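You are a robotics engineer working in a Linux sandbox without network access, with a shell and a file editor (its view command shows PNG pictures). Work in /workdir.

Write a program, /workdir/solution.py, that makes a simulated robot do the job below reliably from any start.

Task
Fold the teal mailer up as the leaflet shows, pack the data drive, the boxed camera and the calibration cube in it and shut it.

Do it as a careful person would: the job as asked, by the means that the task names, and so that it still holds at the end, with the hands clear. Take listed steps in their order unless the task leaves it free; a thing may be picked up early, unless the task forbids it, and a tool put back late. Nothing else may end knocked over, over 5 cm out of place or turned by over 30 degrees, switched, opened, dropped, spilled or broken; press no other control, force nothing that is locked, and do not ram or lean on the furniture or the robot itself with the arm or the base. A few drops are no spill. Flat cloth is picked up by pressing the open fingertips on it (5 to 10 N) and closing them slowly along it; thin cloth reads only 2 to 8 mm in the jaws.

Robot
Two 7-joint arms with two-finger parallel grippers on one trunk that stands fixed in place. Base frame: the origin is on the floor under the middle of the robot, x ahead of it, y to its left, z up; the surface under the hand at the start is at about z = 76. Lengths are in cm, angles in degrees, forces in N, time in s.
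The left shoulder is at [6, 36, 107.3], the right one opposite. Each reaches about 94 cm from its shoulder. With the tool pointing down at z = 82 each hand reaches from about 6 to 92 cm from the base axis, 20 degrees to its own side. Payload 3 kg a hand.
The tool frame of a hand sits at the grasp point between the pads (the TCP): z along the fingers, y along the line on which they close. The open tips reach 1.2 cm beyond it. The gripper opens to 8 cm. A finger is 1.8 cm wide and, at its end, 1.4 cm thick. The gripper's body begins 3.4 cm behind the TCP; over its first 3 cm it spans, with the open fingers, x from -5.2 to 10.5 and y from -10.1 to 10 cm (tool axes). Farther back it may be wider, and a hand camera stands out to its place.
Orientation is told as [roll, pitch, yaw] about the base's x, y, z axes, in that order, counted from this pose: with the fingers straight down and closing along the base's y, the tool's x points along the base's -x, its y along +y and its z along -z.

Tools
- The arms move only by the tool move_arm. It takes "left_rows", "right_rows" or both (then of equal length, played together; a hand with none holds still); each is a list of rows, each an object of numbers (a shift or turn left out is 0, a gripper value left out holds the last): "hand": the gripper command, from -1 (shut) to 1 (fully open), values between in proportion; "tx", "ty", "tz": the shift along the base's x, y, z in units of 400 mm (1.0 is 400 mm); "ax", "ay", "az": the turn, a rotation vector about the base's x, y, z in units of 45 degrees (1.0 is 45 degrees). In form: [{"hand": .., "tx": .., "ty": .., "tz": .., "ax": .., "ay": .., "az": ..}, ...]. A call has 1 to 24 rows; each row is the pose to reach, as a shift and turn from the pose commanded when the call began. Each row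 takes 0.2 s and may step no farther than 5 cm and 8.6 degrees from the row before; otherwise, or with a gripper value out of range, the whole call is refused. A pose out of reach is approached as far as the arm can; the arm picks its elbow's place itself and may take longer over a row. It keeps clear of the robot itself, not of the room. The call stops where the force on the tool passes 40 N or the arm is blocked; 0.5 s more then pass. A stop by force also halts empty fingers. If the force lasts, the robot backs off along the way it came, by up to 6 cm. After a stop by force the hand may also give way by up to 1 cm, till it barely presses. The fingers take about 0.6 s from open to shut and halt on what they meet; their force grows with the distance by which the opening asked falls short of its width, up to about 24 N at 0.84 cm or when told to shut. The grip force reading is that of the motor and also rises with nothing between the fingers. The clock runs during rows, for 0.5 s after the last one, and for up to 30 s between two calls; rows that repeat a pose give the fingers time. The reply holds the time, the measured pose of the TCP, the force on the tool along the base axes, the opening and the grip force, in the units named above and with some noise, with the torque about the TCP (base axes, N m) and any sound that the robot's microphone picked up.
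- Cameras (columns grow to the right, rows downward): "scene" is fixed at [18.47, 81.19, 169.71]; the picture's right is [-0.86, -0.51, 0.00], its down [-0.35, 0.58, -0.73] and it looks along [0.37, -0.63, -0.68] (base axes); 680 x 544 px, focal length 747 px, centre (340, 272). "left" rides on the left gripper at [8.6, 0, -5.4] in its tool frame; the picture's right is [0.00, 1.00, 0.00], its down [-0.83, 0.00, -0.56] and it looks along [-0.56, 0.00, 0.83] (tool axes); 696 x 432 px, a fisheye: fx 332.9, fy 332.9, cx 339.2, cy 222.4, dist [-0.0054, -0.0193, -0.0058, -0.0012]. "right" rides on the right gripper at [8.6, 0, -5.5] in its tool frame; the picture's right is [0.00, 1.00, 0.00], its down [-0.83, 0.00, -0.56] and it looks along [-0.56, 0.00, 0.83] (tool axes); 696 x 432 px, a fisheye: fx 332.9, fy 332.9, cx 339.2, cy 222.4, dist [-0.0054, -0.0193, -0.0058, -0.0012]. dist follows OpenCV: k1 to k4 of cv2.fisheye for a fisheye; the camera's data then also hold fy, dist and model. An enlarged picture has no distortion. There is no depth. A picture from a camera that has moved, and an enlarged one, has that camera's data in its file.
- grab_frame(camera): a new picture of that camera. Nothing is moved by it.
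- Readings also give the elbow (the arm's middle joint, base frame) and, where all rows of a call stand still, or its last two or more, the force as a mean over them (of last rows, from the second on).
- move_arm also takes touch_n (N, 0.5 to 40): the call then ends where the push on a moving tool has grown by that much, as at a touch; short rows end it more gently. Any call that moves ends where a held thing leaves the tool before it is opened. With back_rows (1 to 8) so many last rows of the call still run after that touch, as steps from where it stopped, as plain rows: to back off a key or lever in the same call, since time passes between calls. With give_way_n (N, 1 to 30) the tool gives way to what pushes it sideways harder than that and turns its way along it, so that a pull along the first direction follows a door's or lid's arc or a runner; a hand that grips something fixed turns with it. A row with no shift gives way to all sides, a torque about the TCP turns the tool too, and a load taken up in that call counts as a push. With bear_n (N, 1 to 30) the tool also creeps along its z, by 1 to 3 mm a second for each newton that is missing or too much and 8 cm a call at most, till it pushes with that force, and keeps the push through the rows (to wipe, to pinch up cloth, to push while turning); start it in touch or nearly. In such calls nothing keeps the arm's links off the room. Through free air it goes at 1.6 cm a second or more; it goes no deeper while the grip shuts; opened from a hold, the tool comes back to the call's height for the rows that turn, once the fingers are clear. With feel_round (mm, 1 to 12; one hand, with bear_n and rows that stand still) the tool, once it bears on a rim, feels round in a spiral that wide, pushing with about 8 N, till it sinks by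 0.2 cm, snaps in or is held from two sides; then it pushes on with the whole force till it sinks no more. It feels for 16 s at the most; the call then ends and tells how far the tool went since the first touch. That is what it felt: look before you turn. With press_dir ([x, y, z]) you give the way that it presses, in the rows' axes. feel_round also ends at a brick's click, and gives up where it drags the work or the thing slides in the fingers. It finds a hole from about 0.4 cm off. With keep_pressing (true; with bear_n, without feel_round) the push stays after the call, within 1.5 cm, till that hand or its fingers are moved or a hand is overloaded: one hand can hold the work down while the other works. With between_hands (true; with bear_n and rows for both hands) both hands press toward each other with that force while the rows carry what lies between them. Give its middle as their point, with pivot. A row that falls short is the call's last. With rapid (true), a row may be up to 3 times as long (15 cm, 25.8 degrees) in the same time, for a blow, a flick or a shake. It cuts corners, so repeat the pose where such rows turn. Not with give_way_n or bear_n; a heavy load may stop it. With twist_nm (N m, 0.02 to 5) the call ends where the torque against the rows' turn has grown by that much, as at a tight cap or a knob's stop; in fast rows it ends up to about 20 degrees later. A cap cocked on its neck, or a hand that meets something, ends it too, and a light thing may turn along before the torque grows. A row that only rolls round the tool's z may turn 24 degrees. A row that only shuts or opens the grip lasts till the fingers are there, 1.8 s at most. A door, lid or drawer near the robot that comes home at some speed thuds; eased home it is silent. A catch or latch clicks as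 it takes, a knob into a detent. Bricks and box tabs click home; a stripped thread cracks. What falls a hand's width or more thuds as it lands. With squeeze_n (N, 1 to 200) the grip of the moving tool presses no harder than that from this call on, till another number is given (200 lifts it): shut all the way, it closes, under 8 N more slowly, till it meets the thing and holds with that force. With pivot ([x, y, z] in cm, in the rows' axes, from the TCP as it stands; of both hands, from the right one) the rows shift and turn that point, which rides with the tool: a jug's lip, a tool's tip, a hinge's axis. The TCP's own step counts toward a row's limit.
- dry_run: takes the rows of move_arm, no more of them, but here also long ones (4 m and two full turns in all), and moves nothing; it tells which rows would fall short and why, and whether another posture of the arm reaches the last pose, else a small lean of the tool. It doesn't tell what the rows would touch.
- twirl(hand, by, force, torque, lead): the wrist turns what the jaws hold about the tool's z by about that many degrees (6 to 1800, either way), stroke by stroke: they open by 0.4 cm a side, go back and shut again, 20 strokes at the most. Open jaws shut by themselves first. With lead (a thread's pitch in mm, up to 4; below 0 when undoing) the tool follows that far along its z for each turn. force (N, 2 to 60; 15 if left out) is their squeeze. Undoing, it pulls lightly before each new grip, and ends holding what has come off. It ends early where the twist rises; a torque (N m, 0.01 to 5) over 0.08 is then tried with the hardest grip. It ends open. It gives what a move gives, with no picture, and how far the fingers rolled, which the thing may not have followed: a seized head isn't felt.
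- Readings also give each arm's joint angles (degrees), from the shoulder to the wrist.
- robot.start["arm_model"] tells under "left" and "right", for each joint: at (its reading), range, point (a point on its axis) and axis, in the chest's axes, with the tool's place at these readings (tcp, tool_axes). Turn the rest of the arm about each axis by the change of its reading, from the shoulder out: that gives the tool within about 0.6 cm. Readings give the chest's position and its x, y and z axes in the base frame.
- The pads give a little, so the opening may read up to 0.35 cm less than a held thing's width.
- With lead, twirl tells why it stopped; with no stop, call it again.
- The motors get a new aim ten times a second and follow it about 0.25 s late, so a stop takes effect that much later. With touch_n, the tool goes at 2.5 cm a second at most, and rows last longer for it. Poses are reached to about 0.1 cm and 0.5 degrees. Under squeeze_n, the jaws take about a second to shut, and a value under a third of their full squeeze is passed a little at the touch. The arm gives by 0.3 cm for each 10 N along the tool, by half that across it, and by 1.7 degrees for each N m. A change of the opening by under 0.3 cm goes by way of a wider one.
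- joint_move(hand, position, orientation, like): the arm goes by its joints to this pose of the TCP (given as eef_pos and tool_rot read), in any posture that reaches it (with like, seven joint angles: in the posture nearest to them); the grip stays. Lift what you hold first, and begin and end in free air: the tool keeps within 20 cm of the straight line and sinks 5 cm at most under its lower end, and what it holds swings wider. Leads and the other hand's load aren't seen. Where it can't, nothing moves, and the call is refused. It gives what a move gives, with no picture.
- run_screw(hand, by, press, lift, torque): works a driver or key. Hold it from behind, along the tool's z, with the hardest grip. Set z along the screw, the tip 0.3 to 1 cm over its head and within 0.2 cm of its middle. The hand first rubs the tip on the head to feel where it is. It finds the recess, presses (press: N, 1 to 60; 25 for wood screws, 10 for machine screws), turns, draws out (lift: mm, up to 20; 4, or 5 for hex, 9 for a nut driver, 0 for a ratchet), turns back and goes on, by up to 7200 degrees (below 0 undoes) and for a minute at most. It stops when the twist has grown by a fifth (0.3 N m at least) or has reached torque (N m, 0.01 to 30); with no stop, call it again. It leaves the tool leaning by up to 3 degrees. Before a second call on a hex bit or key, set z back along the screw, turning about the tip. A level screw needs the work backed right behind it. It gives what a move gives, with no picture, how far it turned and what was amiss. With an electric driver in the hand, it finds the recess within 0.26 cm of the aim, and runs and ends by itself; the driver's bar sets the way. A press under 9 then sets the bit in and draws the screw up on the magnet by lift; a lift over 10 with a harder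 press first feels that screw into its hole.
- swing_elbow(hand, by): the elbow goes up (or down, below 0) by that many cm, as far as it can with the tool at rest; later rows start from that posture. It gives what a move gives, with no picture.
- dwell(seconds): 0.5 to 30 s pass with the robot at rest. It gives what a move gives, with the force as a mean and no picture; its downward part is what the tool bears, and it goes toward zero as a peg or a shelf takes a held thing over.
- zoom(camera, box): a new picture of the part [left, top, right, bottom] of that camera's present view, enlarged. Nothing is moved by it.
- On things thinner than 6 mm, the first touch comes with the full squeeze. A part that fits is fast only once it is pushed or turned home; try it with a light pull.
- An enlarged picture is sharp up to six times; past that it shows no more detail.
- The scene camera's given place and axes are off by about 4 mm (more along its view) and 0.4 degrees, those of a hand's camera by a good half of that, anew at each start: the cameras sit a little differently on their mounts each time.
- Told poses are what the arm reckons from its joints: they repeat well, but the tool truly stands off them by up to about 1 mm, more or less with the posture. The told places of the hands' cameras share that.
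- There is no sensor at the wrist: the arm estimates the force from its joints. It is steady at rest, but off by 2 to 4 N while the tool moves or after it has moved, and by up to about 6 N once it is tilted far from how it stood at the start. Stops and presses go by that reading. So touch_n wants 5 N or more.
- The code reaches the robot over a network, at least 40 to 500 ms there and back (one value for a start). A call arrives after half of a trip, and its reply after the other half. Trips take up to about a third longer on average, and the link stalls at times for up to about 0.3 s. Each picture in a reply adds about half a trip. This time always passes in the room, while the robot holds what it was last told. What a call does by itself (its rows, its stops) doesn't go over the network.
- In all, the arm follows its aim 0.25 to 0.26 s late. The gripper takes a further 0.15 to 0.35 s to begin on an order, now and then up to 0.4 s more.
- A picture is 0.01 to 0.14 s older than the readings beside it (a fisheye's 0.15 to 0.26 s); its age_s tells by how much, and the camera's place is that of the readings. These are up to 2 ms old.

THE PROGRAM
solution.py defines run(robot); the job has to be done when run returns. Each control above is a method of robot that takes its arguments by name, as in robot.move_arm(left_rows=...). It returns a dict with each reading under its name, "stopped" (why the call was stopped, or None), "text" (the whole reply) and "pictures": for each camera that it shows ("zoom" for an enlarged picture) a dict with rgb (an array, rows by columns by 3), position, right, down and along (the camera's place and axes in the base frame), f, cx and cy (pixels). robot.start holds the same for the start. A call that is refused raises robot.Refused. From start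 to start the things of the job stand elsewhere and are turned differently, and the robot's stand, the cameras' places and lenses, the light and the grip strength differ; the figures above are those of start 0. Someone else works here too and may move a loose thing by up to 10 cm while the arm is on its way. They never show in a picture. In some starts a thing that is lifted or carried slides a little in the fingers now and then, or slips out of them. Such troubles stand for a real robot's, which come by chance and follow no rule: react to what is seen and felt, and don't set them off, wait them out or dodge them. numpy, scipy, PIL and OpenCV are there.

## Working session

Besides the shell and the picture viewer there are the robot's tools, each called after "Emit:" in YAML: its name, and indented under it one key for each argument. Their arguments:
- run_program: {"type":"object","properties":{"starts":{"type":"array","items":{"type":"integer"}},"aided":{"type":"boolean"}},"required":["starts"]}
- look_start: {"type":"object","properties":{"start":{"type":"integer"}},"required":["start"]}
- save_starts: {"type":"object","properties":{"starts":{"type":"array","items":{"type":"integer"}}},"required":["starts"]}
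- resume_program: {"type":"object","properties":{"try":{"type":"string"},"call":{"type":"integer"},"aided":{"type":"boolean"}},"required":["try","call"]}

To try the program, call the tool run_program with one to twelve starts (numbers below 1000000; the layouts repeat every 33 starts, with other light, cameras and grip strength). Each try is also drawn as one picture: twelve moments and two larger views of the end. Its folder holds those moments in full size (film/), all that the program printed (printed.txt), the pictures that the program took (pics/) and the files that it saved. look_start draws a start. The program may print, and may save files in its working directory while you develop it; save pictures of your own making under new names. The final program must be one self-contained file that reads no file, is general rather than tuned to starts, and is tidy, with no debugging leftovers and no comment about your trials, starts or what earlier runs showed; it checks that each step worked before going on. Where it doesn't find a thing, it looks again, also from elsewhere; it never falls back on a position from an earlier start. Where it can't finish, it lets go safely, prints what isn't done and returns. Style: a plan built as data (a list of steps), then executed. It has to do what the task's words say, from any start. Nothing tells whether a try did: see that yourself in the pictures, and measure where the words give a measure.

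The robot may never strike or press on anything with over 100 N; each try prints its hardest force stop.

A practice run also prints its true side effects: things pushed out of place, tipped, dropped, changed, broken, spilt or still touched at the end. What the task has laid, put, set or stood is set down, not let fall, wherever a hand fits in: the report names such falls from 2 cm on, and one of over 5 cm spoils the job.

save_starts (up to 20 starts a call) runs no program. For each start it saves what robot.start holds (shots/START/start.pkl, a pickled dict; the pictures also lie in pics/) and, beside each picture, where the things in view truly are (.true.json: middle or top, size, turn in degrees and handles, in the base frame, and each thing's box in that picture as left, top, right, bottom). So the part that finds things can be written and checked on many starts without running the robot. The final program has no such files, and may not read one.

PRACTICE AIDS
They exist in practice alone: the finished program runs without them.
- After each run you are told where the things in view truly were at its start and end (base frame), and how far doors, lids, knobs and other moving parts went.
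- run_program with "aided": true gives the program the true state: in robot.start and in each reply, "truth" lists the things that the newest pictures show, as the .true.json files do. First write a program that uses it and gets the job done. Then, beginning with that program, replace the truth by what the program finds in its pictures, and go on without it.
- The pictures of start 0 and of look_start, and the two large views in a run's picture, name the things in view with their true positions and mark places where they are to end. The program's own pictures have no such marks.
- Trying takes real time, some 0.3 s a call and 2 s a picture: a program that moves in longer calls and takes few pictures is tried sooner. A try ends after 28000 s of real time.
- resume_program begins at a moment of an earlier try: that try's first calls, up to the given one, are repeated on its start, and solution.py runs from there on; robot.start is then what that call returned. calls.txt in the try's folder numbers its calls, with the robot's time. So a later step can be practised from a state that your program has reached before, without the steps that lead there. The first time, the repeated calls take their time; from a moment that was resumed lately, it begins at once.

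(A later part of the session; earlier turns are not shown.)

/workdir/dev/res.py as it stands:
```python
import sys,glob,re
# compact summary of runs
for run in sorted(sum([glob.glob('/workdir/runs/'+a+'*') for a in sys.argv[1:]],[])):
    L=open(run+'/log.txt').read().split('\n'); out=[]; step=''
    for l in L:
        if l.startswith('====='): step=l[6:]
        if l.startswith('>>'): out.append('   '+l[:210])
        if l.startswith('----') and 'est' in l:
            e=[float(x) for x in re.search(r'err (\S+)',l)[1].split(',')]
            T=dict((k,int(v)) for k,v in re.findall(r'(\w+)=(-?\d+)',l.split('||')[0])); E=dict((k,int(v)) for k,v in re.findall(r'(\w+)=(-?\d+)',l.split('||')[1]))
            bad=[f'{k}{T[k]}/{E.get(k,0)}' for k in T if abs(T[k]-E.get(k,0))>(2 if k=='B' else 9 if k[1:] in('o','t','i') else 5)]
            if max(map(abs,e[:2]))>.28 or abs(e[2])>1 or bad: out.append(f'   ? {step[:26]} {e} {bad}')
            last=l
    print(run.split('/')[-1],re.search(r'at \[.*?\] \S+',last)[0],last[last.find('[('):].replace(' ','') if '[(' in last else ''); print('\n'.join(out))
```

Emit:
run_program:
  starts: [1,3,6,9,12,17]
  aided: true

```text
start 1: the program ran to its end; ended at 688 s after 338 calls; force stops 0; side effects: none; picture: runs/062_start1/film.png
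truly, at the start (base frame, cm): teal mailer middle [46.5, 27.2, 76.1], turned -121.0 degrees; data drive middle [60.1, -10.7, 77.3], turned -10.0 degrees; teal mailer inside top [46.8, 27.0, 76.3], turned -121.0 degrees; boxed camera middle [60.8, -3.2, 77.7], turned -3.0 degrees; calibration cube middle [59.4, -17.7, 77.8], turned 6.0 degrees; toy eggplant middle [72.2, -19.7, 77.6], turned -81.0 degrees; post tray middle [60.1, -10.7, 76.6], turned -6.0 degrees; toy carrot middle [78.6, -27.9, 78.0], turned -20.0 degrees; teal mailer back wall middle [53.9, 22.8, 76.1], turned to -0.0 degrees (shut 90.0, open 0.0); toy lemon middle [78.4, -37.8, 78.5], turned -10.0 degrees; teal mailer right outer wall middle [40.2, 16.7, 76.1], turned to -0.0 degrees (shut 90.0, open 0.0); teal mailer front wall middle [39.2, 31.6, 76.1], turned to 0.0 degrees (shut 90.0, open 0.0); teal mailer right back ear middle [47.9, 13.0, 76.1], turned to 0.0 degrees (shut 90.0, open 0.0); small screwdriver middle [88.6, -15.3, 76.7], turned -43.0 degrees; teal mailer right wall top middle [38.6, 13.9, 76.1], turned to 0.0 degrees (shut 90.0, open 0.0); teal mailer right front ear middle [33.4, 21.6, 76.1], turned to -0.0 degrees (shut 90.0, open 0.0)
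truly, at the end (base frame, cm): teal mailer right wall top middle [52.8, 11.9, 82.0], turned to 83.7 degrees (shut 90.0, open 0.0); teal mailer left wall top middle [53.0, 30.0, 82.0], turned to 84.6 degrees (shut 90.0, open 0.0); teal mailer lid middle [52.9, 20.9, 81.9], turned to 89.7 degrees (shut 90.0, open 0.0); teal mailer right lid wing middle [52.8, 12.8, 79.7], turned to 90.3 degrees (shut 90.0, open 0.0); teal mailer left lid wing middle [53.0, 29.2, 79.7], turned to 89.0 degrees (shut 90.0, open 0.0); teal mailer right inner wall middle [52.8, 12.3, 79.2], turned to 95.6 degrees (shut 90.0, open 0.0); teal mailer right outer wall middle [52.8, 11.6, 79.1], turned to 89.5 degrees (shut 90.0, open 0.0); teal mailer left inner wall middle [53.0, 29.6, 79.2], turned to 94.6 degrees (shut 90.0, open 0.0); teal mailer left outer wall middle [53.0, 30.3, 79.1], turned to 89.6 degrees (shut 90.0, open 0.0); teal mailer back wall middle [58.5, 20.9, 79.1], turned to 91.3 degrees (shut 90.0, open 0.0); teal mailer tuck flap middle [47.5, 21.0, 79.2], turned to 89.9 degrees (shut 90.0, open 0.0); teal mailer front wall middle [47.2, 21.0, 79.0], turned to 88.7 degrees (shut 90.0, open 0.0); post tray middle [60.1, -10.7, 76.6], turned -6.0 degrees
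truly, parts that move: teal mailer back wall turns from 90 (shut) to 0 (open) degrees: -0 at the start, -0 to 148.3 on the way, 91.3 at the end; teal mailer right outer wall turns from 90 (shut) to 0 (open) degrees: -0 at the start, -0.4 to 90.5 on the way, 89.5 at the end; teal mailer front wall turns from 90 (shut) to 0 (open) degrees: 0 at the start, 0 to 143.5 on the way, 88.7 at the end; teal mailer right back ear turns from 90 (shut) to 0 (open) degrees: 0 at the start, -28.4 to 152.2 on the way, 89.5 at the end; teal mailer right wall top turns from 90 (shut) to 0 (open) degrees: 0 at the start, -0.4 to 83.7 on the way, 83.7 at the end; teal mailer right front ear turns from 90 (shut) to 0 (open) degrees: -0 at the start, -14.8 to 158.8 on the way, 89.5 at the end; teal mailer right lid wing turns from 90 (shut) to 0 (open) degrees: 0 at the start, 0 to 156.6 on the way, 90.3 at the end; teal mailer right inner wall turns from 90 (shut) to 0 (open) degrees: 0 at the start, 0 to 109 on the way, 95.6 at the end
The mailer is folded, packed and shut.

start 3: the program ran to its end; ended at 126 s after 62 calls; force stops 0; side effects: none; picture: runs/062_start3/film.png
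truly, at the start (base frame, cm): teal mailer middle [58.6, 30.5, 76.1], turned -113.0 degrees; data drive middle [60.8, -16.6, 77.3], turned -29.0 degrees; teal mailer inside top [59.0, 30.4, 76.3], turned -113.0 degrees; boxed camera middle [64.0, -9.8, 77.7], turned -22.0 degrees; calibration cube middle [57.9, -23.0, 77.8], turned -13.0 degrees; post tray middle [60.8, -16.6, 76.6], turned -25.0 degrees; teal mailer front wall middle [50.8, 33.9, 76.1], turned to 0.0 degrees (shut 90.0, open 0.0); teal mailer right front ear middle [46.3, 23.3, 76.1], turned to -0.0 degrees (shut 90.0, open 0.0); teal mailer right outer wall middle [53.8, 19.3, 76.1], turned to -0.0 degrees (shut 90.0, open 0.0); toy eggplant middle [82.2, -19.7, 77.6], turned -81.0 degrees; teal mailer right wall top middle [52.5, 16.3, 76.1], turned to 0.0 degrees (shut 90.0, open 0.0); teal mailer left front ear middle [55.4, 44.4, 76.1], turned to -0.0 degrees (shut 90.0, open 0.0); teal mailer right inner wall middle [51.2, 13.4, 76.1], turned to 0.0 degrees (shut 90.0, open 0.0); teal mailer back wall middle [66.5, 27.2, 76.1], turned to -0.0 degrees (shut 90.0, open 0.0); teal mailer left outer wall middle [63.4, 41.8, 76.1], turned to -0.0 degrees (shut 90.0, open 0.0); teal mailer right back ear middle [61.8, 16.7, 76.1], turned to 0.0 degrees (shut 90.0, open 0.0)
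truly, at the end (base frame, cm): teal mailer middle [60.0, 26.9, 76.1], turned -102.0 degrees; data drive middle [60.8, -16.6, 77.3], turned -29.0 degrees; teal mailer inside top [60.4, 26.8, 76.3], turned -102.0 degrees; boxed camera middle [64.0, -9.8, 77.7], turned -22.0 degrees; calibration cube middle [57.9, -23.0, 77.8], turned -13.0 degrees; teal mailer left lid wing middle [78.2, 33.6, 79.9], turned to 0.5 degrees (shut 90.0, open 0.0); teal mailer left back ear middle [70.5, 36.4, 77.1], turned to 0.4 degrees (shut 90.0, open 0.0); teal mailer right lid wing middle [73.9, 13.4, 79.9], turned to 0.5 degrees (shut 90.0, open 0.0); teal mailer right back ear middle [65.7, 13.9, 77.1], turned to 0.0 degrees (shut 90.0, open 0.0); teal mailer right outer wall middle [57.5, 14.9, 76.2], turned to 0.1 degrees (shut 90.0, open 0.0); teal mailer left outer wall middle [62.6, 38.9, 76.2], turned to 0.1 degrees (shut 90.0, open 0.0); teal mailer left wall top middle [63.3, 42.0, 76.2], turned to -0.1 degrees (shut 90.0, open 0.0); teal mailer right wall top middle [56.8, 11.7, 76.2], turned to -0.0 degrees (shut 90.0, open 0.0); teal mailer left inner wall middle [63.9, 45.1, 76.2], turned to -0.1 degrees (shut 90.0, open 0.0); teal mailer lid middle [76.0, 23.5, 79.8], turned to -1.4 degrees (shut 90.0, open 0.0); teal mailer right inner wall middle [56.1, 8.6, 76.2], turned to -0.0 degrees (shut 90.0, open 0.0)
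truly, parts that move: teal mailer front wall turns from 90 (shut) to 0 (open) degrees: 0 at the start, 0 to 7.1 on the way, 1 at the end; teal mailer right front ear turns from 90 (shut) to 0 (open) degrees: -0 at the start, -1.3 to 0.1 on the way, 0 at the end; teal mailer right outer wall turns from 90 (shut) to 0 (open) degrees: -0 at the start, -0 to 0.7 on the way, 0.1 at the end; teal mailer right wall top turns from 90 (shut) to 0 (open) degrees: 0 at the start, 0 to 0 on the way, -0 at the end; teal mailer left front ear turns from 90 (shut) to 0 (open) degrees: -0 at the start, -0 to -0 on the way, 0 at the end; teal mailer right inner wall turns from 90 (shut) to 0 (open) degrees: 0 at the start, 0 to 0 on the way, -0 at the end; teal mailer back wall turns from 90 (shut) to 0 (open) degrees: -0 at the start, -0 to 57.6 on the way, 19.8 at the end; teal mailer left outer wall turns from 90 (shut) to 0 (open) degrees: -0 at the start, -0 to 1.7 on the way, 0.1 at the end
break the creases of the front and back walls: right hand out of reach, approached as far as the arm can: row 10 (row 10: the arm would meet the other arm; short by 0.7 cm and 0.0 degrees)
break the creases of the front and back walls: right hand out of reach, approached as far as the arm can: row 11 (row 11: the arm would meet the other arm; short by 1.3 cm and 0.0 degrees)
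Not done: break the creases of the front and back walls; stand the front wall up; stand the back wall up; fold the right back ear in; fold the right front ear in; fold the left back ear in; fold the left front ear in; bring the ba

start 6: the program ran to its end; ended at 707 s after 320 calls; force stops 0; side effects: none; picture: runs/062_start6/film.png
truly, at the start (base frame, cm): teal mailer middle [43.4, 12.4, 76.1], turned -85.0 degrees; data drive middle [53.1, -28.2, 77.3], turned 97.0 degrees; teal mailer inside top [43.8, 12.4, 76.3], turned -85.0 degrees; boxed camera middle [45.7, -29.7, 77.7], turned 104.0 degrees; calibration cube middle [59.9, -26.9, 77.8], turned 113.0 degrees; post tray middle [53.1, -28.2, 76.6], turned 101.0 degrees; toy eggplant middle [72.2, -34.7, 77.6], turned -81.0 degrees; teal mailer back wall middle [52.0, 13.1, 76.1], turned to -0.0 degrees (shut 90.0, open 0.0); toy carrot middle [78.6, -42.9, 78.0], turned -20.0 degrees; teal mailer lid middle [60.3, 13.7, 76.1], turned to -0.0 degrees (shut 90.0, open 0.0); teal mailer right back ear middle [52.8, 1.6, 76.1], turned to 0.0 degrees (shut 90.0, open 0.0); teal mailer left back ear middle [50.9, 24.5, 76.1], turned to 0.0 degrees (shut 90.0, open 0.0); teal mailer right lid wing middle [61.3, 3.5, 76.1], turned to 0.0 degrees (shut 90.0, open 0.0); teal mailer left lid wing middle [59.6, 24.0, 76.1], turned to 0.0 degrees (shut 90.0, open 0.0); toy lemon middle [78.4, -52.8, 78.5], turned -10.0 degrees; teal mailer right outer wall middle [44.4, 0.2, 76.1], turned to -0.0 degrees (shut 90.0, open 0.0)
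truly, at the end (base frame, cm): teal mailer right wall top middle [53.3, 1.0, 82.0], turned to 84.1 degrees (shut 90.0, open 0.0); teal mailer left wall top middle [53.5, 19.0, 82.0], turned to 83.5 degrees (shut 90.0, open 0.0); teal mailer lid middle [53.4, 10.0, 81.7], turned to 91.1 degrees (shut 90.0, open 0.0); teal mailer right lid wing middle [53.3, 1.8, 79.6], turned to 91.3 degrees (shut 90.0, open 0.0); teal mailer left lid wing middle [53.5, 18.2, 79.6], turned to 90.8 degrees (shut 90.0, open 0.0); teal mailer right inner wall middle [53.3, 1.3, 79.2], turned to 95.1 degrees (shut 90.0, open 0.0); teal mailer right outer wall middle [53.3, 0.6, 79.1], turned to 89.5 degrees (shut 90.0, open 0.0); teal mailer left inner wall middle [53.5, 18.6, 79.2], turned to 95.7 degrees (shut 90.0, open 0.0); teal mailer left outer wall middle [53.5, 19.3, 79.1], turned to 89.6 degrees (shut 90.0, open 0.0); teal mailer back wall middle [59.0, 9.9, 79.1], turned to 91.3 degrees (shut 90.0, open 0.0); teal mailer tuck flap middle [48.0, 10.1, 78.9], turned to 88.4 degrees (shut 90.0, open 0.0); teal mailer front wall middle [47.6, 10.1, 79.0], turned to 87.8 degrees (shut 90.0, open 0.0)
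truly, parts that move: teal mailer back wall turns from 90 (shut) to 0 (open) degrees: -0 at the start, -0 to 147.5 on the way, 91.3 at the end; teal mailer lid turns from 90 (shut) to 0 (open) degrees: -0 at the start, -1.9 to 91.1 on the way, 91.1 at the end; teal mailer right back ear turns from 90 (shut) to 0 (open) degrees: 0 at the start, -27.3 to 153.1 on the way, 89.5 at the end; teal mailer left back ear turns from 90 (shut) to 0 (open) degrees: 0 at the start, -12.7 to 159.9 on the way, 89.5 at the end; teal mailer right lid wing turns from 90 (shut) to 0 (open) degrees: 0 at the start, 0 to 158.2 on the way, 91.3 at the end; teal mailer left lid wing turns from 90 (shut) to 0 (open) degrees: 0 at the start, 0 to 157.9 on the way, 90.8 at the end; teal mailer right outer wall turns from 90 (shut) to 0 (open) degrees: -0 at the start, -0.1 to 90.5 on the way, 89.5 at the end; teal mailer right inner wall turns from 90 (shut) to 0 (open) degrees: 0 at the start, 0 to 108 on the way, 95.1 at the end
The mailer is folded, packed and shut.

start 9: the program ran to its end; ended at 220 s after 101 calls; force stops 0; side effects: none; picture: runs/062_start9/film.png
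truly, at the start (base frame, cm): teal mailer middle [63.6, 14.8, 76.1], turned -85.0 degrees; data drive middle [71.8, -26.9, 77.3], turned -18.0 degrees; teal mailer inside top [64.0, 14.8, 76.3], turned -85.0 degrees; boxed camera middle [73.6, -19.6, 77.7], turned -11.0 degrees; calibration cube middle [70.1, -33.7, 77.8], turned -2.0 degrees; teal mailer front wall middle [55.1, 14.1, 76.1], turned to -0.0 degrees (shut 90.0, open 0.0); teal mailer left outer wall middle [62.6, 27.0, 76.1], turned to -0.0 degrees (shut 90.0, open 0.0); teal mailer left front ear middle [54.2, 25.6, 76.1], turned to -0.0 degrees (shut 90.0, open 0.0); teal mailer left wall top middle [62.3, 30.2, 76.1], turned to 0.0 degrees (shut 90.0, open 0.0); teal mailer back wall middle [72.1, 15.5, 76.1], turned to -0.0 degrees (shut 90.0, open 0.0); teal mailer left back ear middle [71.0, 26.9, 76.1], turned to 0.0 degrees (shut 90.0, open 0.0); teal mailer left inner wall middle [62.0, 33.4, 76.1], turned to 0.0 degrees (shut 90.0, open 0.0); teal mailer right front ear middle [56.1, 2.7, 76.1], turned to -0.0 degrees (shut 90.0, open 0.0); teal mailer right outer wall middle [64.6, 2.6, 76.1], turned to -0.0 degrees (shut 90.0, open 0.0); teal mailer right back ear middle [72.9, 4.1, 76.1], turned to 0.0 degrees (shut 90.0, open 0.0); teal mailer right wall top middle [64.8, -0.6, 76.1], turned to 0.0 degrees (shut 90.0, open 0.0)
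truly, at the end (base frame, cm): teal mailer middle [61.1, 9.0, 76.2], turned -91.0 degrees; data drive middle [71.8, -26.9, 77.3], turned -18.0 degrees; teal mailer inside top [61.5, 9.0, 76.3], turned -91.0 degrees; boxed camera middle [73.6, -19.6, 77.7], turned -11.0 degrees; calibration cube middle [70.1, -33.7, 77.8], turned -2.0 degrees; teal mailer right lid wing middle [76.7, -1.6, 81.5], turned to 0.0 degrees (shut 90.0, open 0.0); teal mailer left lid wing middle [77.0, 19.0, 81.5], turned to 0.5 degrees (shut 90.0, open 0.0); teal mailer right front ear middle [54.8, -2.4, 78.9], turned to -7.4 degrees (shut 90.0, open 0.0); teal mailer tuck flap middle [83.8, 8.6, 85.2], turned to 0.1 degrees (shut 90.0, open 0.0); teal mailer lid middle [76.8, 8.7, 81.5], turned to -0.1 degrees (shut 90.0, open 0.0); teal mailer right back ear middle [69.0, -2.6, 77.5], turned to 0.0 degrees (shut 90.0, open 0.0); teal mailer left front ear middle [55.2, 20.6, 78.9], turned to -7.4 degrees (shut 90.0, open 0.0); teal mailer left back ear middle [69.4, 20.3, 77.5], turned to 0.3 degrees (shut 90.0, open 0.0); teal mailer right outer wall middle [60.9, -3.3, 76.2], turned to 0.0 degrees (shut 90.0, open 0.0); teal mailer front wall middle [55.3, 9.1, 79.0], turned to 85.9 degrees (shut 90.0, open 0.0); teal mailer right wall top middle [60.9, -6.5, 76.2], turned to -0.2 degrees (shut 90.0, open 0.0)
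truly, parts that move: teal mailer front wall turns from 90 (shut) to 0 (open) degrees: -0 at the start, -0.3 to 145 on the way, 85.9 at the end; teal mailer left outer wall turns from 90 (shut) to 0 (open) degrees: -0 at the start, -0.1 to 1.6 on the way, 0.1 at the end; teal mailer left front ear turns from 90 (shut) to 0 (open) degrees: -0 at the start, -19.3 to 0.1 on the way, -7.4 at the end; teal mailer left wall top turns from 90 (shut) to 0 (open) degrees: 0 at the start, -0.4 to 0 on the way, -0.3 at the end; teal mailer back wall turns from 90 (shut) to 0 (open) degrees: -0 at the start, -0 to 62.4 on the way, 28.1 at the end; teal mailer left back ear turns from 90 (shut) to 0 (open) degrees: 0 at the start, 0 to 0.3 on the way, 0.3 at the end; teal mailer left inner wall turns from 90 (shut) to 0 (open) degrees: 0 at the start, 0 to 0.5 on the way, 0.3 at the end; teal mailer right front ear turns from 90 (shut) to 0 (open) degrees: -0 at the start, -19.3 to 0.1 on the way, -7.4 at the end
stand the back wall up: left hand out of reach, approached as far as the arm can: row 8 (row 8: the arm is stretched; short by 2.0 cm and 0.0 degrees)
stand the back wall up: left hand out of reach, approached as far as the arm can: row 7 (row 7: the arm is stretched; short by 1.7 cm and 0.0 degrees)
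stand the back wall up: an arm did not get where it was sent
Not done: stand the back wall up; fold the right back ear in; fold the right front ear in; fold the left back ear in; fold the left front ear in; bring the back wall upright; fold the left side wall over and lock it; fold the righ

start 12: the program ran to its end; ended at 770 s after 397 calls; force stops 2, the hardest at 40 N; side effects: none; picture: runs/062_start12/film.png
truly, at the start (base frame, cm): teal mailer middle [66.5, 30.2, 76.1], turned -86.0 degrees; data drive middle [76.9, -2.7, 77.3], turned 85.0 degrees; teal mailer inside top [66.9, 30.2, 76.3], turned -86.0 degrees; boxed camera middle [69.4, -2.7, 77.7], turned 92.0 degrees; calibration cube middle [83.9, -2.8, 77.8], turned 101.0 degrees; teal mailer left front ear middle [57.3, 41.0, 76.1], turned to -0.0 degrees (shut 90.0, open 0.0); teal mailer front wall middle [58.0, 29.6, 76.1], turned to 0.0 degrees (shut 90.0, open 0.0); teal mailer left outer wall middle [65.6, 42.4, 76.1], turned to -0.0 degrees (shut 90.0, open 0.0); teal mailer left wall top middle [65.4, 45.6, 76.1], turned to 0.0 degrees (shut 90.0, open 0.0); teal mailer left inner wall middle [65.2, 48.8, 76.1], turned to 0.0 degrees (shut 90.0, open 0.0); post tray middle [76.9, -2.7, 76.6], turned 89.0 degrees; toy eggplant middle [87.2, -19.7, 77.6], turned -81.0 degrees; teal mailer left back ear middle [74.1, 42.3, 76.1], turned to 0.0 degrees (shut 90.0, open 0.0); teal mailer back wall middle [75.1, 30.8, 76.1], turned to -0.0 degrees (shut 90.0, open 0.0); teal mailer right front ear middle [59.0, 18.1, 76.1], turned to -0.0 degrees (shut 90.0, open 0.0); teal mailer right outer wall middle [67.4, 18.0, 76.1], turned to -0.0 degrees (shut 90.0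, open 0.0)
truly, at the end (base frame, cm): teal mailer left wall top middle [55.0, 31.9, 82.0], turned to 82.0 degrees (shut 90.0, open 0.0); teal mailer right wall top middle [55.0, 13.8, 82.0], turned to 89.7 degrees (shut 90.0, open 0.0); teal mailer lid middle [55.0, 22.8, 81.7], turned to 90.8 degrees (shut 90.0, open 0.0); teal mailer left lid wing middle [55.0, 31.0, 79.6], turned to 91.7 degrees (shut 90.0, open 0.0); teal mailer right lid wing middle [55.0, 14.7, 79.6], turned to 90.9 degrees (shut 90.0, open 0.0); teal mailer left inner wall middle [55.0, 31.5, 79.2], turned to 97.3 degrees (shut 90.0, open 0.0); teal mailer left outer wall middle [55.0, 32.2, 79.1], turned to 89.6 degrees (shut 90.0, open 0.0); teal mailer right outer wall middle [55.0, 13.5, 79.1], turned to 89.5 degrees (shut 90.0, open 0.0); teal mailer right inner wall middle [55.0, 14.2, 79.1], turned to 89.6 degrees (shut 90.0, open 0.0); teal mailer back wall middle [60.6, 22.8, 79.1], turned to 91.3 degrees (shut 90.0, open 0.0); teal mailer tuck flap middle [49.6, 22.9, 79.0], turned to 88.7 degrees (shut 90.0, open 0.0); teal mailer front wall middle [49.3, 22.9, 79.0], turned to 88.0 degrees (shut 90.0, open 0.0); post tray middle [76.8, -3.6, 76.6], turned 93.0 degrees
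truly, parts that move: teal mailer left front ear turns from 90 (shut) to 0 (open) degrees: -0 at the start, -18.6 to 159.5 on the way, 89.5 at the end; teal mailer front wall turns from 90 (shut) to 0 (open) degrees: 0 at the start, 0 to 144.8 on the way, 88 at the end; teal mailer left outer wall turns from 90 (shut) to 0 (open) degrees: -0 at the start, -0.2 to 90.5 on the way, 89.6 at the end; teal mailer left wall top turns from 90 (shut) to 0 (open) degrees: 0 at the start, -0.4 to 83.2 on the way, 82 at the end; teal mailer left inner wall turns from 90 (shut) to 0 (open) degrees: 0 at the start, 0 to 110 on the way, 97.3 at the end; teal mailer left back ear turns from 90 (shut) to 0 (open) degrees: 0 at the start, -13.2 to 158.1 on the way, 89.5 at the end; teal mailer back wall turns from 90 (shut) to 0 (open) degrees: -0 at the start, -0 to 148.1 on the way, 91.3 at the end; teal mailer right front ear turns from 90 (shut) to 0 (open) degrees: -0 at the start, -18.6 to 164.6 on the way, 89.7 at the end
break the creases of the front and back walls: right hand out of reach, approached as far as the arm can: row 11 (row 11: the arm would meet the other arm; short by 1.3 cm and 0.0 degrees)
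fold the right front ear in: stopped in row 5 (right hand): the force on the tool passed its limit at 40 N (the readings are from after the stop); the commanded pose is now the measured one
fold the left front ear in: stopped in row 6 (right hand): the force on the tool passed its limit at 40 N (the readings are from after the stop); the commanded pose is now the measured one
The mailer is folded, packed and shut.

start 17: the program ran to its end; ended at 704 s after 350 calls; force stops 1, the hardest at 40 N; side effects: none; picture: runs/062_start17/film.png
truly, at the start (base frame, cm): teal mailer middle [59.3, 4.9, 76.1], turned -72.0 degrees; data drive middle [61.3, -29.9, 77.3], turned 106.0 degrees; teal mailer inside top [59.7, 5.0, 76.3], turned -72.0 degrees; boxed camera middle [54.2, -32.6, 77.7], turned 113.0 degrees; calibration cube middle [67.8, -27.5, 77.8], turned 122.0 degrees; teal mailer front wall middle [51.2, 2.2, 76.1], turned to 0.0 degrees (shut 90.0, open 0.0); teal mailer left front ear middle [47.7, 13.2, 76.1], turned to -0.0 degrees (shut 90.0, open 0.0); teal mailer left outer wall middle [55.5, 16.5, 76.1], turned to -0.0 degrees (shut 90.0, open 0.0); post tray middle [61.3, -29.9, 76.6], turned 110.0 degrees; teal mailer right front ear middle [54.9, -8.6, 76.1], turned to -0.0 degrees (shut 90.0, open 0.0); teal mailer left wall top middle [54.5, 19.6, 76.1], turned to 0.0 degrees (shut 90.0, open 0.0); teal mailer left inner wall middle [53.5, 22.6, 76.1], turned to 0.0 degrees (shut 90.0, open 0.0); teal mailer right outer wall middle [63.1, -6.8, 76.1], turned to -0.0 degrees (shut 90.0, open 0.0); teal mailer left back ear middle [63.7, 18.4, 76.1], turned to 0.0 degrees (shut 90.0, open 0.0); teal mailer back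 wall middle [67.5, 7.5, 76.1], turned to -0.0 degrees (shut 90.0, open 0.0); teal mailer right wall top middle [64.1, -9.8, 76.1], turned to 0.0 degrees (shut 90.0, open 0.0)
truly, at the end (base frame, cm): teal mailer right wall top middle [53.7, 0.5, 82.0], turned to 85.9 degrees (shut 90.0, open 0.0); teal mailer left wall top middle [54.1, 18.5, 82.0], turned to 84.1 degrees (shut 90.0, open 0.0); teal mailer lid middle [53.9, 9.5, 81.7], turned to 91.1 degrees (shut 90.0, open 0.0); teal mailer right lid wing middle [53.7, 1.3, 79.6], turned to 90.8 degrees (shut 90.0, open 0.0); teal mailer left lid wing middle [54.1, 17.7, 79.6], turned to 89.9 degrees (shut 90.0, open 0.0); teal mailer right inner wall middle [53.7, 0.9, 79.1], turned to 93.3 degrees (shut 90.0, open 0.0); teal mailer right outer wall middle [53.7, 0.2, 79.1], turned to 89.5 degrees (shut 90.0, open 0.0); teal mailer left inner wall middle [54.1, 18.1, 79.2], turned to 95.2 degrees (shut 90.0, open 0.0); teal mailer left outer wall middle [54.1, 18.9, 79.1], turned to 89.6 degrees (shut 90.0, open 0.0); teal mailer back wall middle [59.5, 9.4, 79.1], turned to 91.3 degrees (shut 90.0, open 0.0); teal mailer front wall middle [48.2, 9.6, 79.0], turned to 88.4 degrees (shut 90.0, open 0.0); teal mailer tuck flap middle [48.5, 9.6, 78.9], turned to 88.4 degrees (shut 90.0, open 0.0)
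truly, parts that move: teal mailer front wall turns from 90 (shut) to 0 (open) degrees: 0 at the start, 0 to 144.7 on the way, 88.4 at the end; teal mailer left front ear turns from 90 (shut) to 0 (open) degrees: -0 at the start, -18.3 to 160 on the way, 89.7 at the end; teal mailer left outer wall turns from 90 (shut) to 0 (open) degrees: -0 at the start, -0.1 to 90.5 on the way, 89.6 at the end; teal mailer right front ear turns from 90 (shut) to 0 (open) degrees: -0 at the start, -18.3 to 162.4 on the way, 89.5 at the end; teal mailer left wall top turns from 90 (shut) to 0 (open) degrees: 0 at the start, -0.5 to 84.1 on the way, 84.1 at the end; teal mailer left inner wall turns from 90 (shut) to 0 (open) degrees: 0 at the start, 0 to 109.8 on the way, 95.2 at the end; teal mailer right outer wall turns from 90 (shut) to 0 (open) degrees: -0 at the start, -0 to 90.5 on the way, 89.5 at the end; teal mailer left back ear turns from 90 (shut) to 0 (open) degrees: 0 at the start, -13 to 157.9 on the way, 89.5 at the end
fold the right front ear in: stopped in row 5 (right hand): the force on the tool passed its limit at 40 N (the readings are from after the stop); the commanded pose is now the measured one
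The mailer is folded, packed and shut.
```

```bash
cd /workdir/dev; python res.py 062
```

```text
062_start1 at [52.9  20.95] -0.6 [('rive',[0.6,-4.7,0.3],1),('mera',[0.4,3.3,0.3],0),('cube',[-0.8,-0.7,0.3],1)]
   >> The mailer is folded, packed and shut.
062_start12 at [55.   22.85] 0.0 [('rive',[0.7,-4.8,0.3],0),('mera',[0.4,3.1,0.3],-1),('cube',[-0.8,-0.6,0.3],89)]
   >> break the creases of the front and back walls: right hand out of reach, approached as far as the arm can: row 11 (row 11: the arm would meet the other arm; short by 1.3 cm and 0.0 degrees)
   ? stand the front wall up [0.03, 0.02, -0.0] ['Rfe-6/0']
   ? stand the back wall up [-0.07, 0.14, -0.3] ['Rfe-6/0']
   ? fold the right back ear in [0.02, 0.1, -0.3] ['Lfe-6/0']
   >> fold the right front ear in: stopped in row 5 (right hand): the force on the tool passed its limit at 40 N (the readings are from after the stop); the commanded pose is now the measured one
   ? fold the right front ear i [0.02, 0.16, -0.4] ['Lfe-6/0']
   >> fold the left front ear in: stopped in row 6 (right hand): the force on the tool passed its limit at 40 N (the readings are from after the stop); the commanded pose is now the measured one
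   >> The mailer is folded, packed and shut.
062_start17 at [53.9  9.5] -1.2 [('rive',[0.7,-4.6,0.3],-180),('mera',[0.4,3.5,0.3],-180),('cube',[-0.9,-0.4,0.3],90)]
   ? stand the front wall up [0.11, 0.13, 0.5] ['Rfe-6/0']
   ? stand the back wall up [-0.03, 0.24, 0.3] ['Rfe-6/0']
   ? fold the right back ear in [-0.01, 0.01, 0.1] ['Lfe-6/0']
   >> fold the right front ear in: stopped in row 5 (right hand): the force on the tool passed its limit at 40 N (the readings are from after the stop); the commanded pose is now the measured one
   ? fold the right front ear i [0.06, 0.01, 0.1] ['Lfe-6/0']
   ? fold the left back ear in [0.01, 0.29, 0.2] []
   >> The mailer is folded, packed and shut.
062_start3 at [60.03 26.9 ] -12.0 
   ? find the blank [0.0, 0.24, 1.9] []
   >> break the creases of the front and back walls: right hand out of reach, approached as far as the arm can: row 10 (row 10: the arm would meet the other arm; short by 0.7 cm and 0.0 degrees)
   >> break the creases of the front and back walls: right hand out of reach, approached as far as the arm can: row 11 (row 11: the arm would meet the other arm; short by 1.3 cm and 0.0 degrees)
   ? break the creases of the f [0.13, 0.24, 1.8] []
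   >> Not done: break the creases of the front and back walls; stand the front wall up; stand the back wall up; fold the right back ear in; fold the right front ear in; fold the left back ear in; fold the left fro
062_start6 at [53.4 10. ] -0.6 [('rive',[0.6,-4.7,0.3],0),('mera',[0.5,3.3,0.3],-179),('cube',[-0.8,-0.5,0.3],91)]
   >> The mailer is folded, packed and shut.
062_start9 at [61.25  9.06] -1.2 
   ? find the blank [0.08, -0.06, 1.8] []
   ? break the creases of the f [0.06, -0.05, 2.0] []
   ? stand the front wall up [0.1, 0.01, 1.9] ['Rfe-7/0']
   >> stand the back wall up: left hand out of reach, approached as far as the arm can: row 8 (row 8: the arm is stretched; short by 2.0 cm and 0.0 degrees)
   >> stand the back wall up: left hand out of reach, approached as far as the arm can: row 7 (row 7: the arm is stretched; short by 1.7 cm and 0.0 degrees)
   >> stand the back wall up: an arm did not get where it was sent
   >> Not done: stand the back wall up; fold the right back ear in; fold the right front ear in; fold the left back ear in; fold the left front ear in; bring the back wall upright; fold the left side wall over and
```

```bash
cd /workdir/runs; f() { cut -c1-215 | sed 's/ q6:/ q/g; s/stopped in //; s/the force on the tool//'; }; echo S3; grep -E '^#' 062_start3/log.txt | sed -n '8,30p' | f; echo S17; sed -n '/===== fold the right front ear/,/>> /p' 062_start17/log.txt | f; echo S12; sed -n '/===== fold the left front ear/,/>> /p' 062_start12/log.txt | f
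```

```text
S3
#15 31s press joint L[3.3 11.3 37.9] F[-1 -2 -2] g7.99 q78 | | d-0.01,-0.24,-1.9
#16 34s press L[14.2 6.9 14.6] F[2 -0 -1] g7.99 q62 | | d-0.01,-0.24,-1.8
#17 36s press L[14.2 6.8 14.5] F[1 1 -2] g7.99 q62 | | d-0.01,-0.24,-1.8
#19 38s press L[14.2 4.9 2.5] F[0 0 -1] g7.99 q51 | | d-0.01,-0.23,-1.8
#20 41s press L[14.3 5  1.8] F[0 -1 -2] g7.99 q50 | | d0.00,-0.22,-1.9 STOP row 5 (left hand):  changed by as much as was asked; the commanded pose now li
#21 42s press L[14.3 4.9 1.7] F[-9 -4 25] g7.99 q50 | | d-0.01,-0.24,-1.9
#22 45s tip_base joint L[14.3 4.9 1.7] F[-9 -3 25] g7.99 q50 R[ 2.6 -11.8 37.8] F[-2 -2 0] g7.99 q84 | | d-0.00,-0.23,-1.9
#23 48s tip_base L[14.3 4.9 1.7] F[-8 -3 23] g7.99 q50 R[-9.8 -3.2 7.5] F[1 -3 -1] g0.00 q38 | | d-0.01,-0.23,-1.9
#24 50s find_edge L[14.3 4.9 1.7] F[-9 -3 24] g7.99 q50 R[-9.7 -3.2 2.3] F[-2 -2 2] g0.00 q35 | | d-0.01,-0.24,-1.9
#25 52s find_edge L[14.3 4.9 1.7] F[-8 -3 24] g7.99 q50 R[-9.7 -3.2 1.8] F[1 -2 -1] g0.00 q34 | | d-0.01,-0.24,-1.9 STOP row 7 (right hand):  changed by as much as was asked; the 
#26 54s find_edge L[14.3 4.9 1.7] F[-7 -3 24] g7.99 q50 R[-13.6 -3.3  1.8] F[-0 -0 -1] g0.00 q34 | | d-0.01,-0.23,-1.9
#27 56s find_edge L[14.3 4.9 1.7] F[-7 -3 24] g7.99 q50 R[-13.4 -3.2  1.6] F[-1 -1 1] g0.00 q33 | | d-0.01,-0.23,-1.9
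#28 57s find_edge L[14.3 4.9 1.7] F[-7 -3 24] g7.99 q50 R[-13.2 -3.2  1.6] F[-1 -3 0] g0.00 q34 | | d-0.00,-0.23,-1.9
#29 59s find_edge L[14.3 4.9 1.7] F[-7 -2 24] g7.99 q50 R[-12.9 -3.2  1.6] F[1 -3 -0] g0.00 q33 | | d-0.00,-0.23,-1.9
#30 60s find_edge L[14.3 4.9 1.7] F[-7 -2 23] g7.99 q50 R[-12.8 -3.2  1.7] F[-0 -2 3] g0.00 q34 | | d0.03,-0.22,-1.9
#31 62s find_edge L[14.4 5  1.7] F[-5 -2 23] g7.99 q50 R[-12.7 -3.2  1.7] F[-2 -3 2] g0.00 q34 | | d0.08,-0.22,-1.8
#32 64s find_edge L[14.4 5  1.7] F[-3 -3 23] g7.99 q50 R[-12.6 -3.2  1.7] F[-6 -4 3] g0.00 q34 | | d0.12,-0.23,-1.7
#33 68s tip_base L[14.5 5  1.7] F[-1 -2 24] g7.99 q50 R[-3.8 -3.3 16.4] F[-5 -8 6] g0.00 q46 | F=7 B=58 | d2.88,-0.22,-1.6 tilt58
#34 70s tip_base L[14.5 5  1.7] F[-1 -1 23] g7.99 q50 R[-4.5 -3.2 17.3] F[0 -3 0] g0.00 q46 | B=18 | d0.51,-0.19,-1.6 tilt19
#35 74s tip_base L[14.5 5  1.7] F[-3 -1 25] g7.99 q50 R[-7.2 -2.4 4.3] F[-1 -2 0] g7.99 q39 | B=16 | d0.41,-0.22,-1.6 tilt17
#36 76s tip_base L[14.5 5  1.7] F[-1 -1 24] g7.99 q50 R[-1.9 -2.4 13.5] F[1 -3 -1] g7.99 q43 | B=46 | d1.94,-0.27,-1.6 tilt47 right hand out of reach, approached as far as the arm can: row 10 (row 10: the arm wo
#37 78s let_go L[14.5 5  1.7] F[-1 -1 24] g7.99 q50 | B=46 | d1.94,-0.27,-1.6 tilt46
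#38 79s let_go L[14.2 7.2 6.9] F[2 -0 -3] g7.99 q56 | B=31 Lid=3 | d3.00,0.04,0.4 tilt38
S17
===== fold the right front ear in
#108 235s ear L[0.2 18.4 1.7] F[-1 2 20] g8.00 q50 R[-7.7 -17.1  9.3] F[-1 -1 0] g0.00 q40 | F?82 B?76 Lfe=-6 Lbe=-13 Rfe=-6 Rbe=90 | d-0.02,0.01,-0.1
#109 236s ear L[0.2 18.4 1.7] F[-0 0 2] g8.00 q50 R[-7.7 -15.4  2.2] F[1 -1 -0] g0.06 q34 | F?82 B?76 Lfe=-6 Lbe=-13 Rfe=-5 Rbe=90 | d0.08,0.66,-1.8 STOP row 5 (right hand):  pass
>> fold the right front ear in: row 5 (right hand):  passed its limit at 40 N (the readings are from after the stop); the commanded pose is now the measured one
S12
===== fold the left front ear in
#170 354s ear L[-7.8 17.1 9.3] F[-0 -1 1] g0.00 q68 R[-0.1 -18.3  1.6] F[-2 -5 21] g8.00 q55 | F?82 B?75 Lfe=-6 Lbe=92 Rfe=95 Rbe=89 | d-0.12,-0.03,0.2
#171 356s ear L[-7.7 14.9 2.3] F[-0 -1 1] g0.00 q62 R[-0 -18.5  1.6] F[-1 1 1] g7.97 q55 | F?82 B?75 Lbe=92 Rfe=95 Rbe=88 | d-0.51,-0.69,2.1 STOP row 6 (right hand):  passed its l
>> fold the left front ear in: row 6 (right hand):  passed its limit at 40 N (the readings are from after the stop); the commanded pose is now the measured one
```

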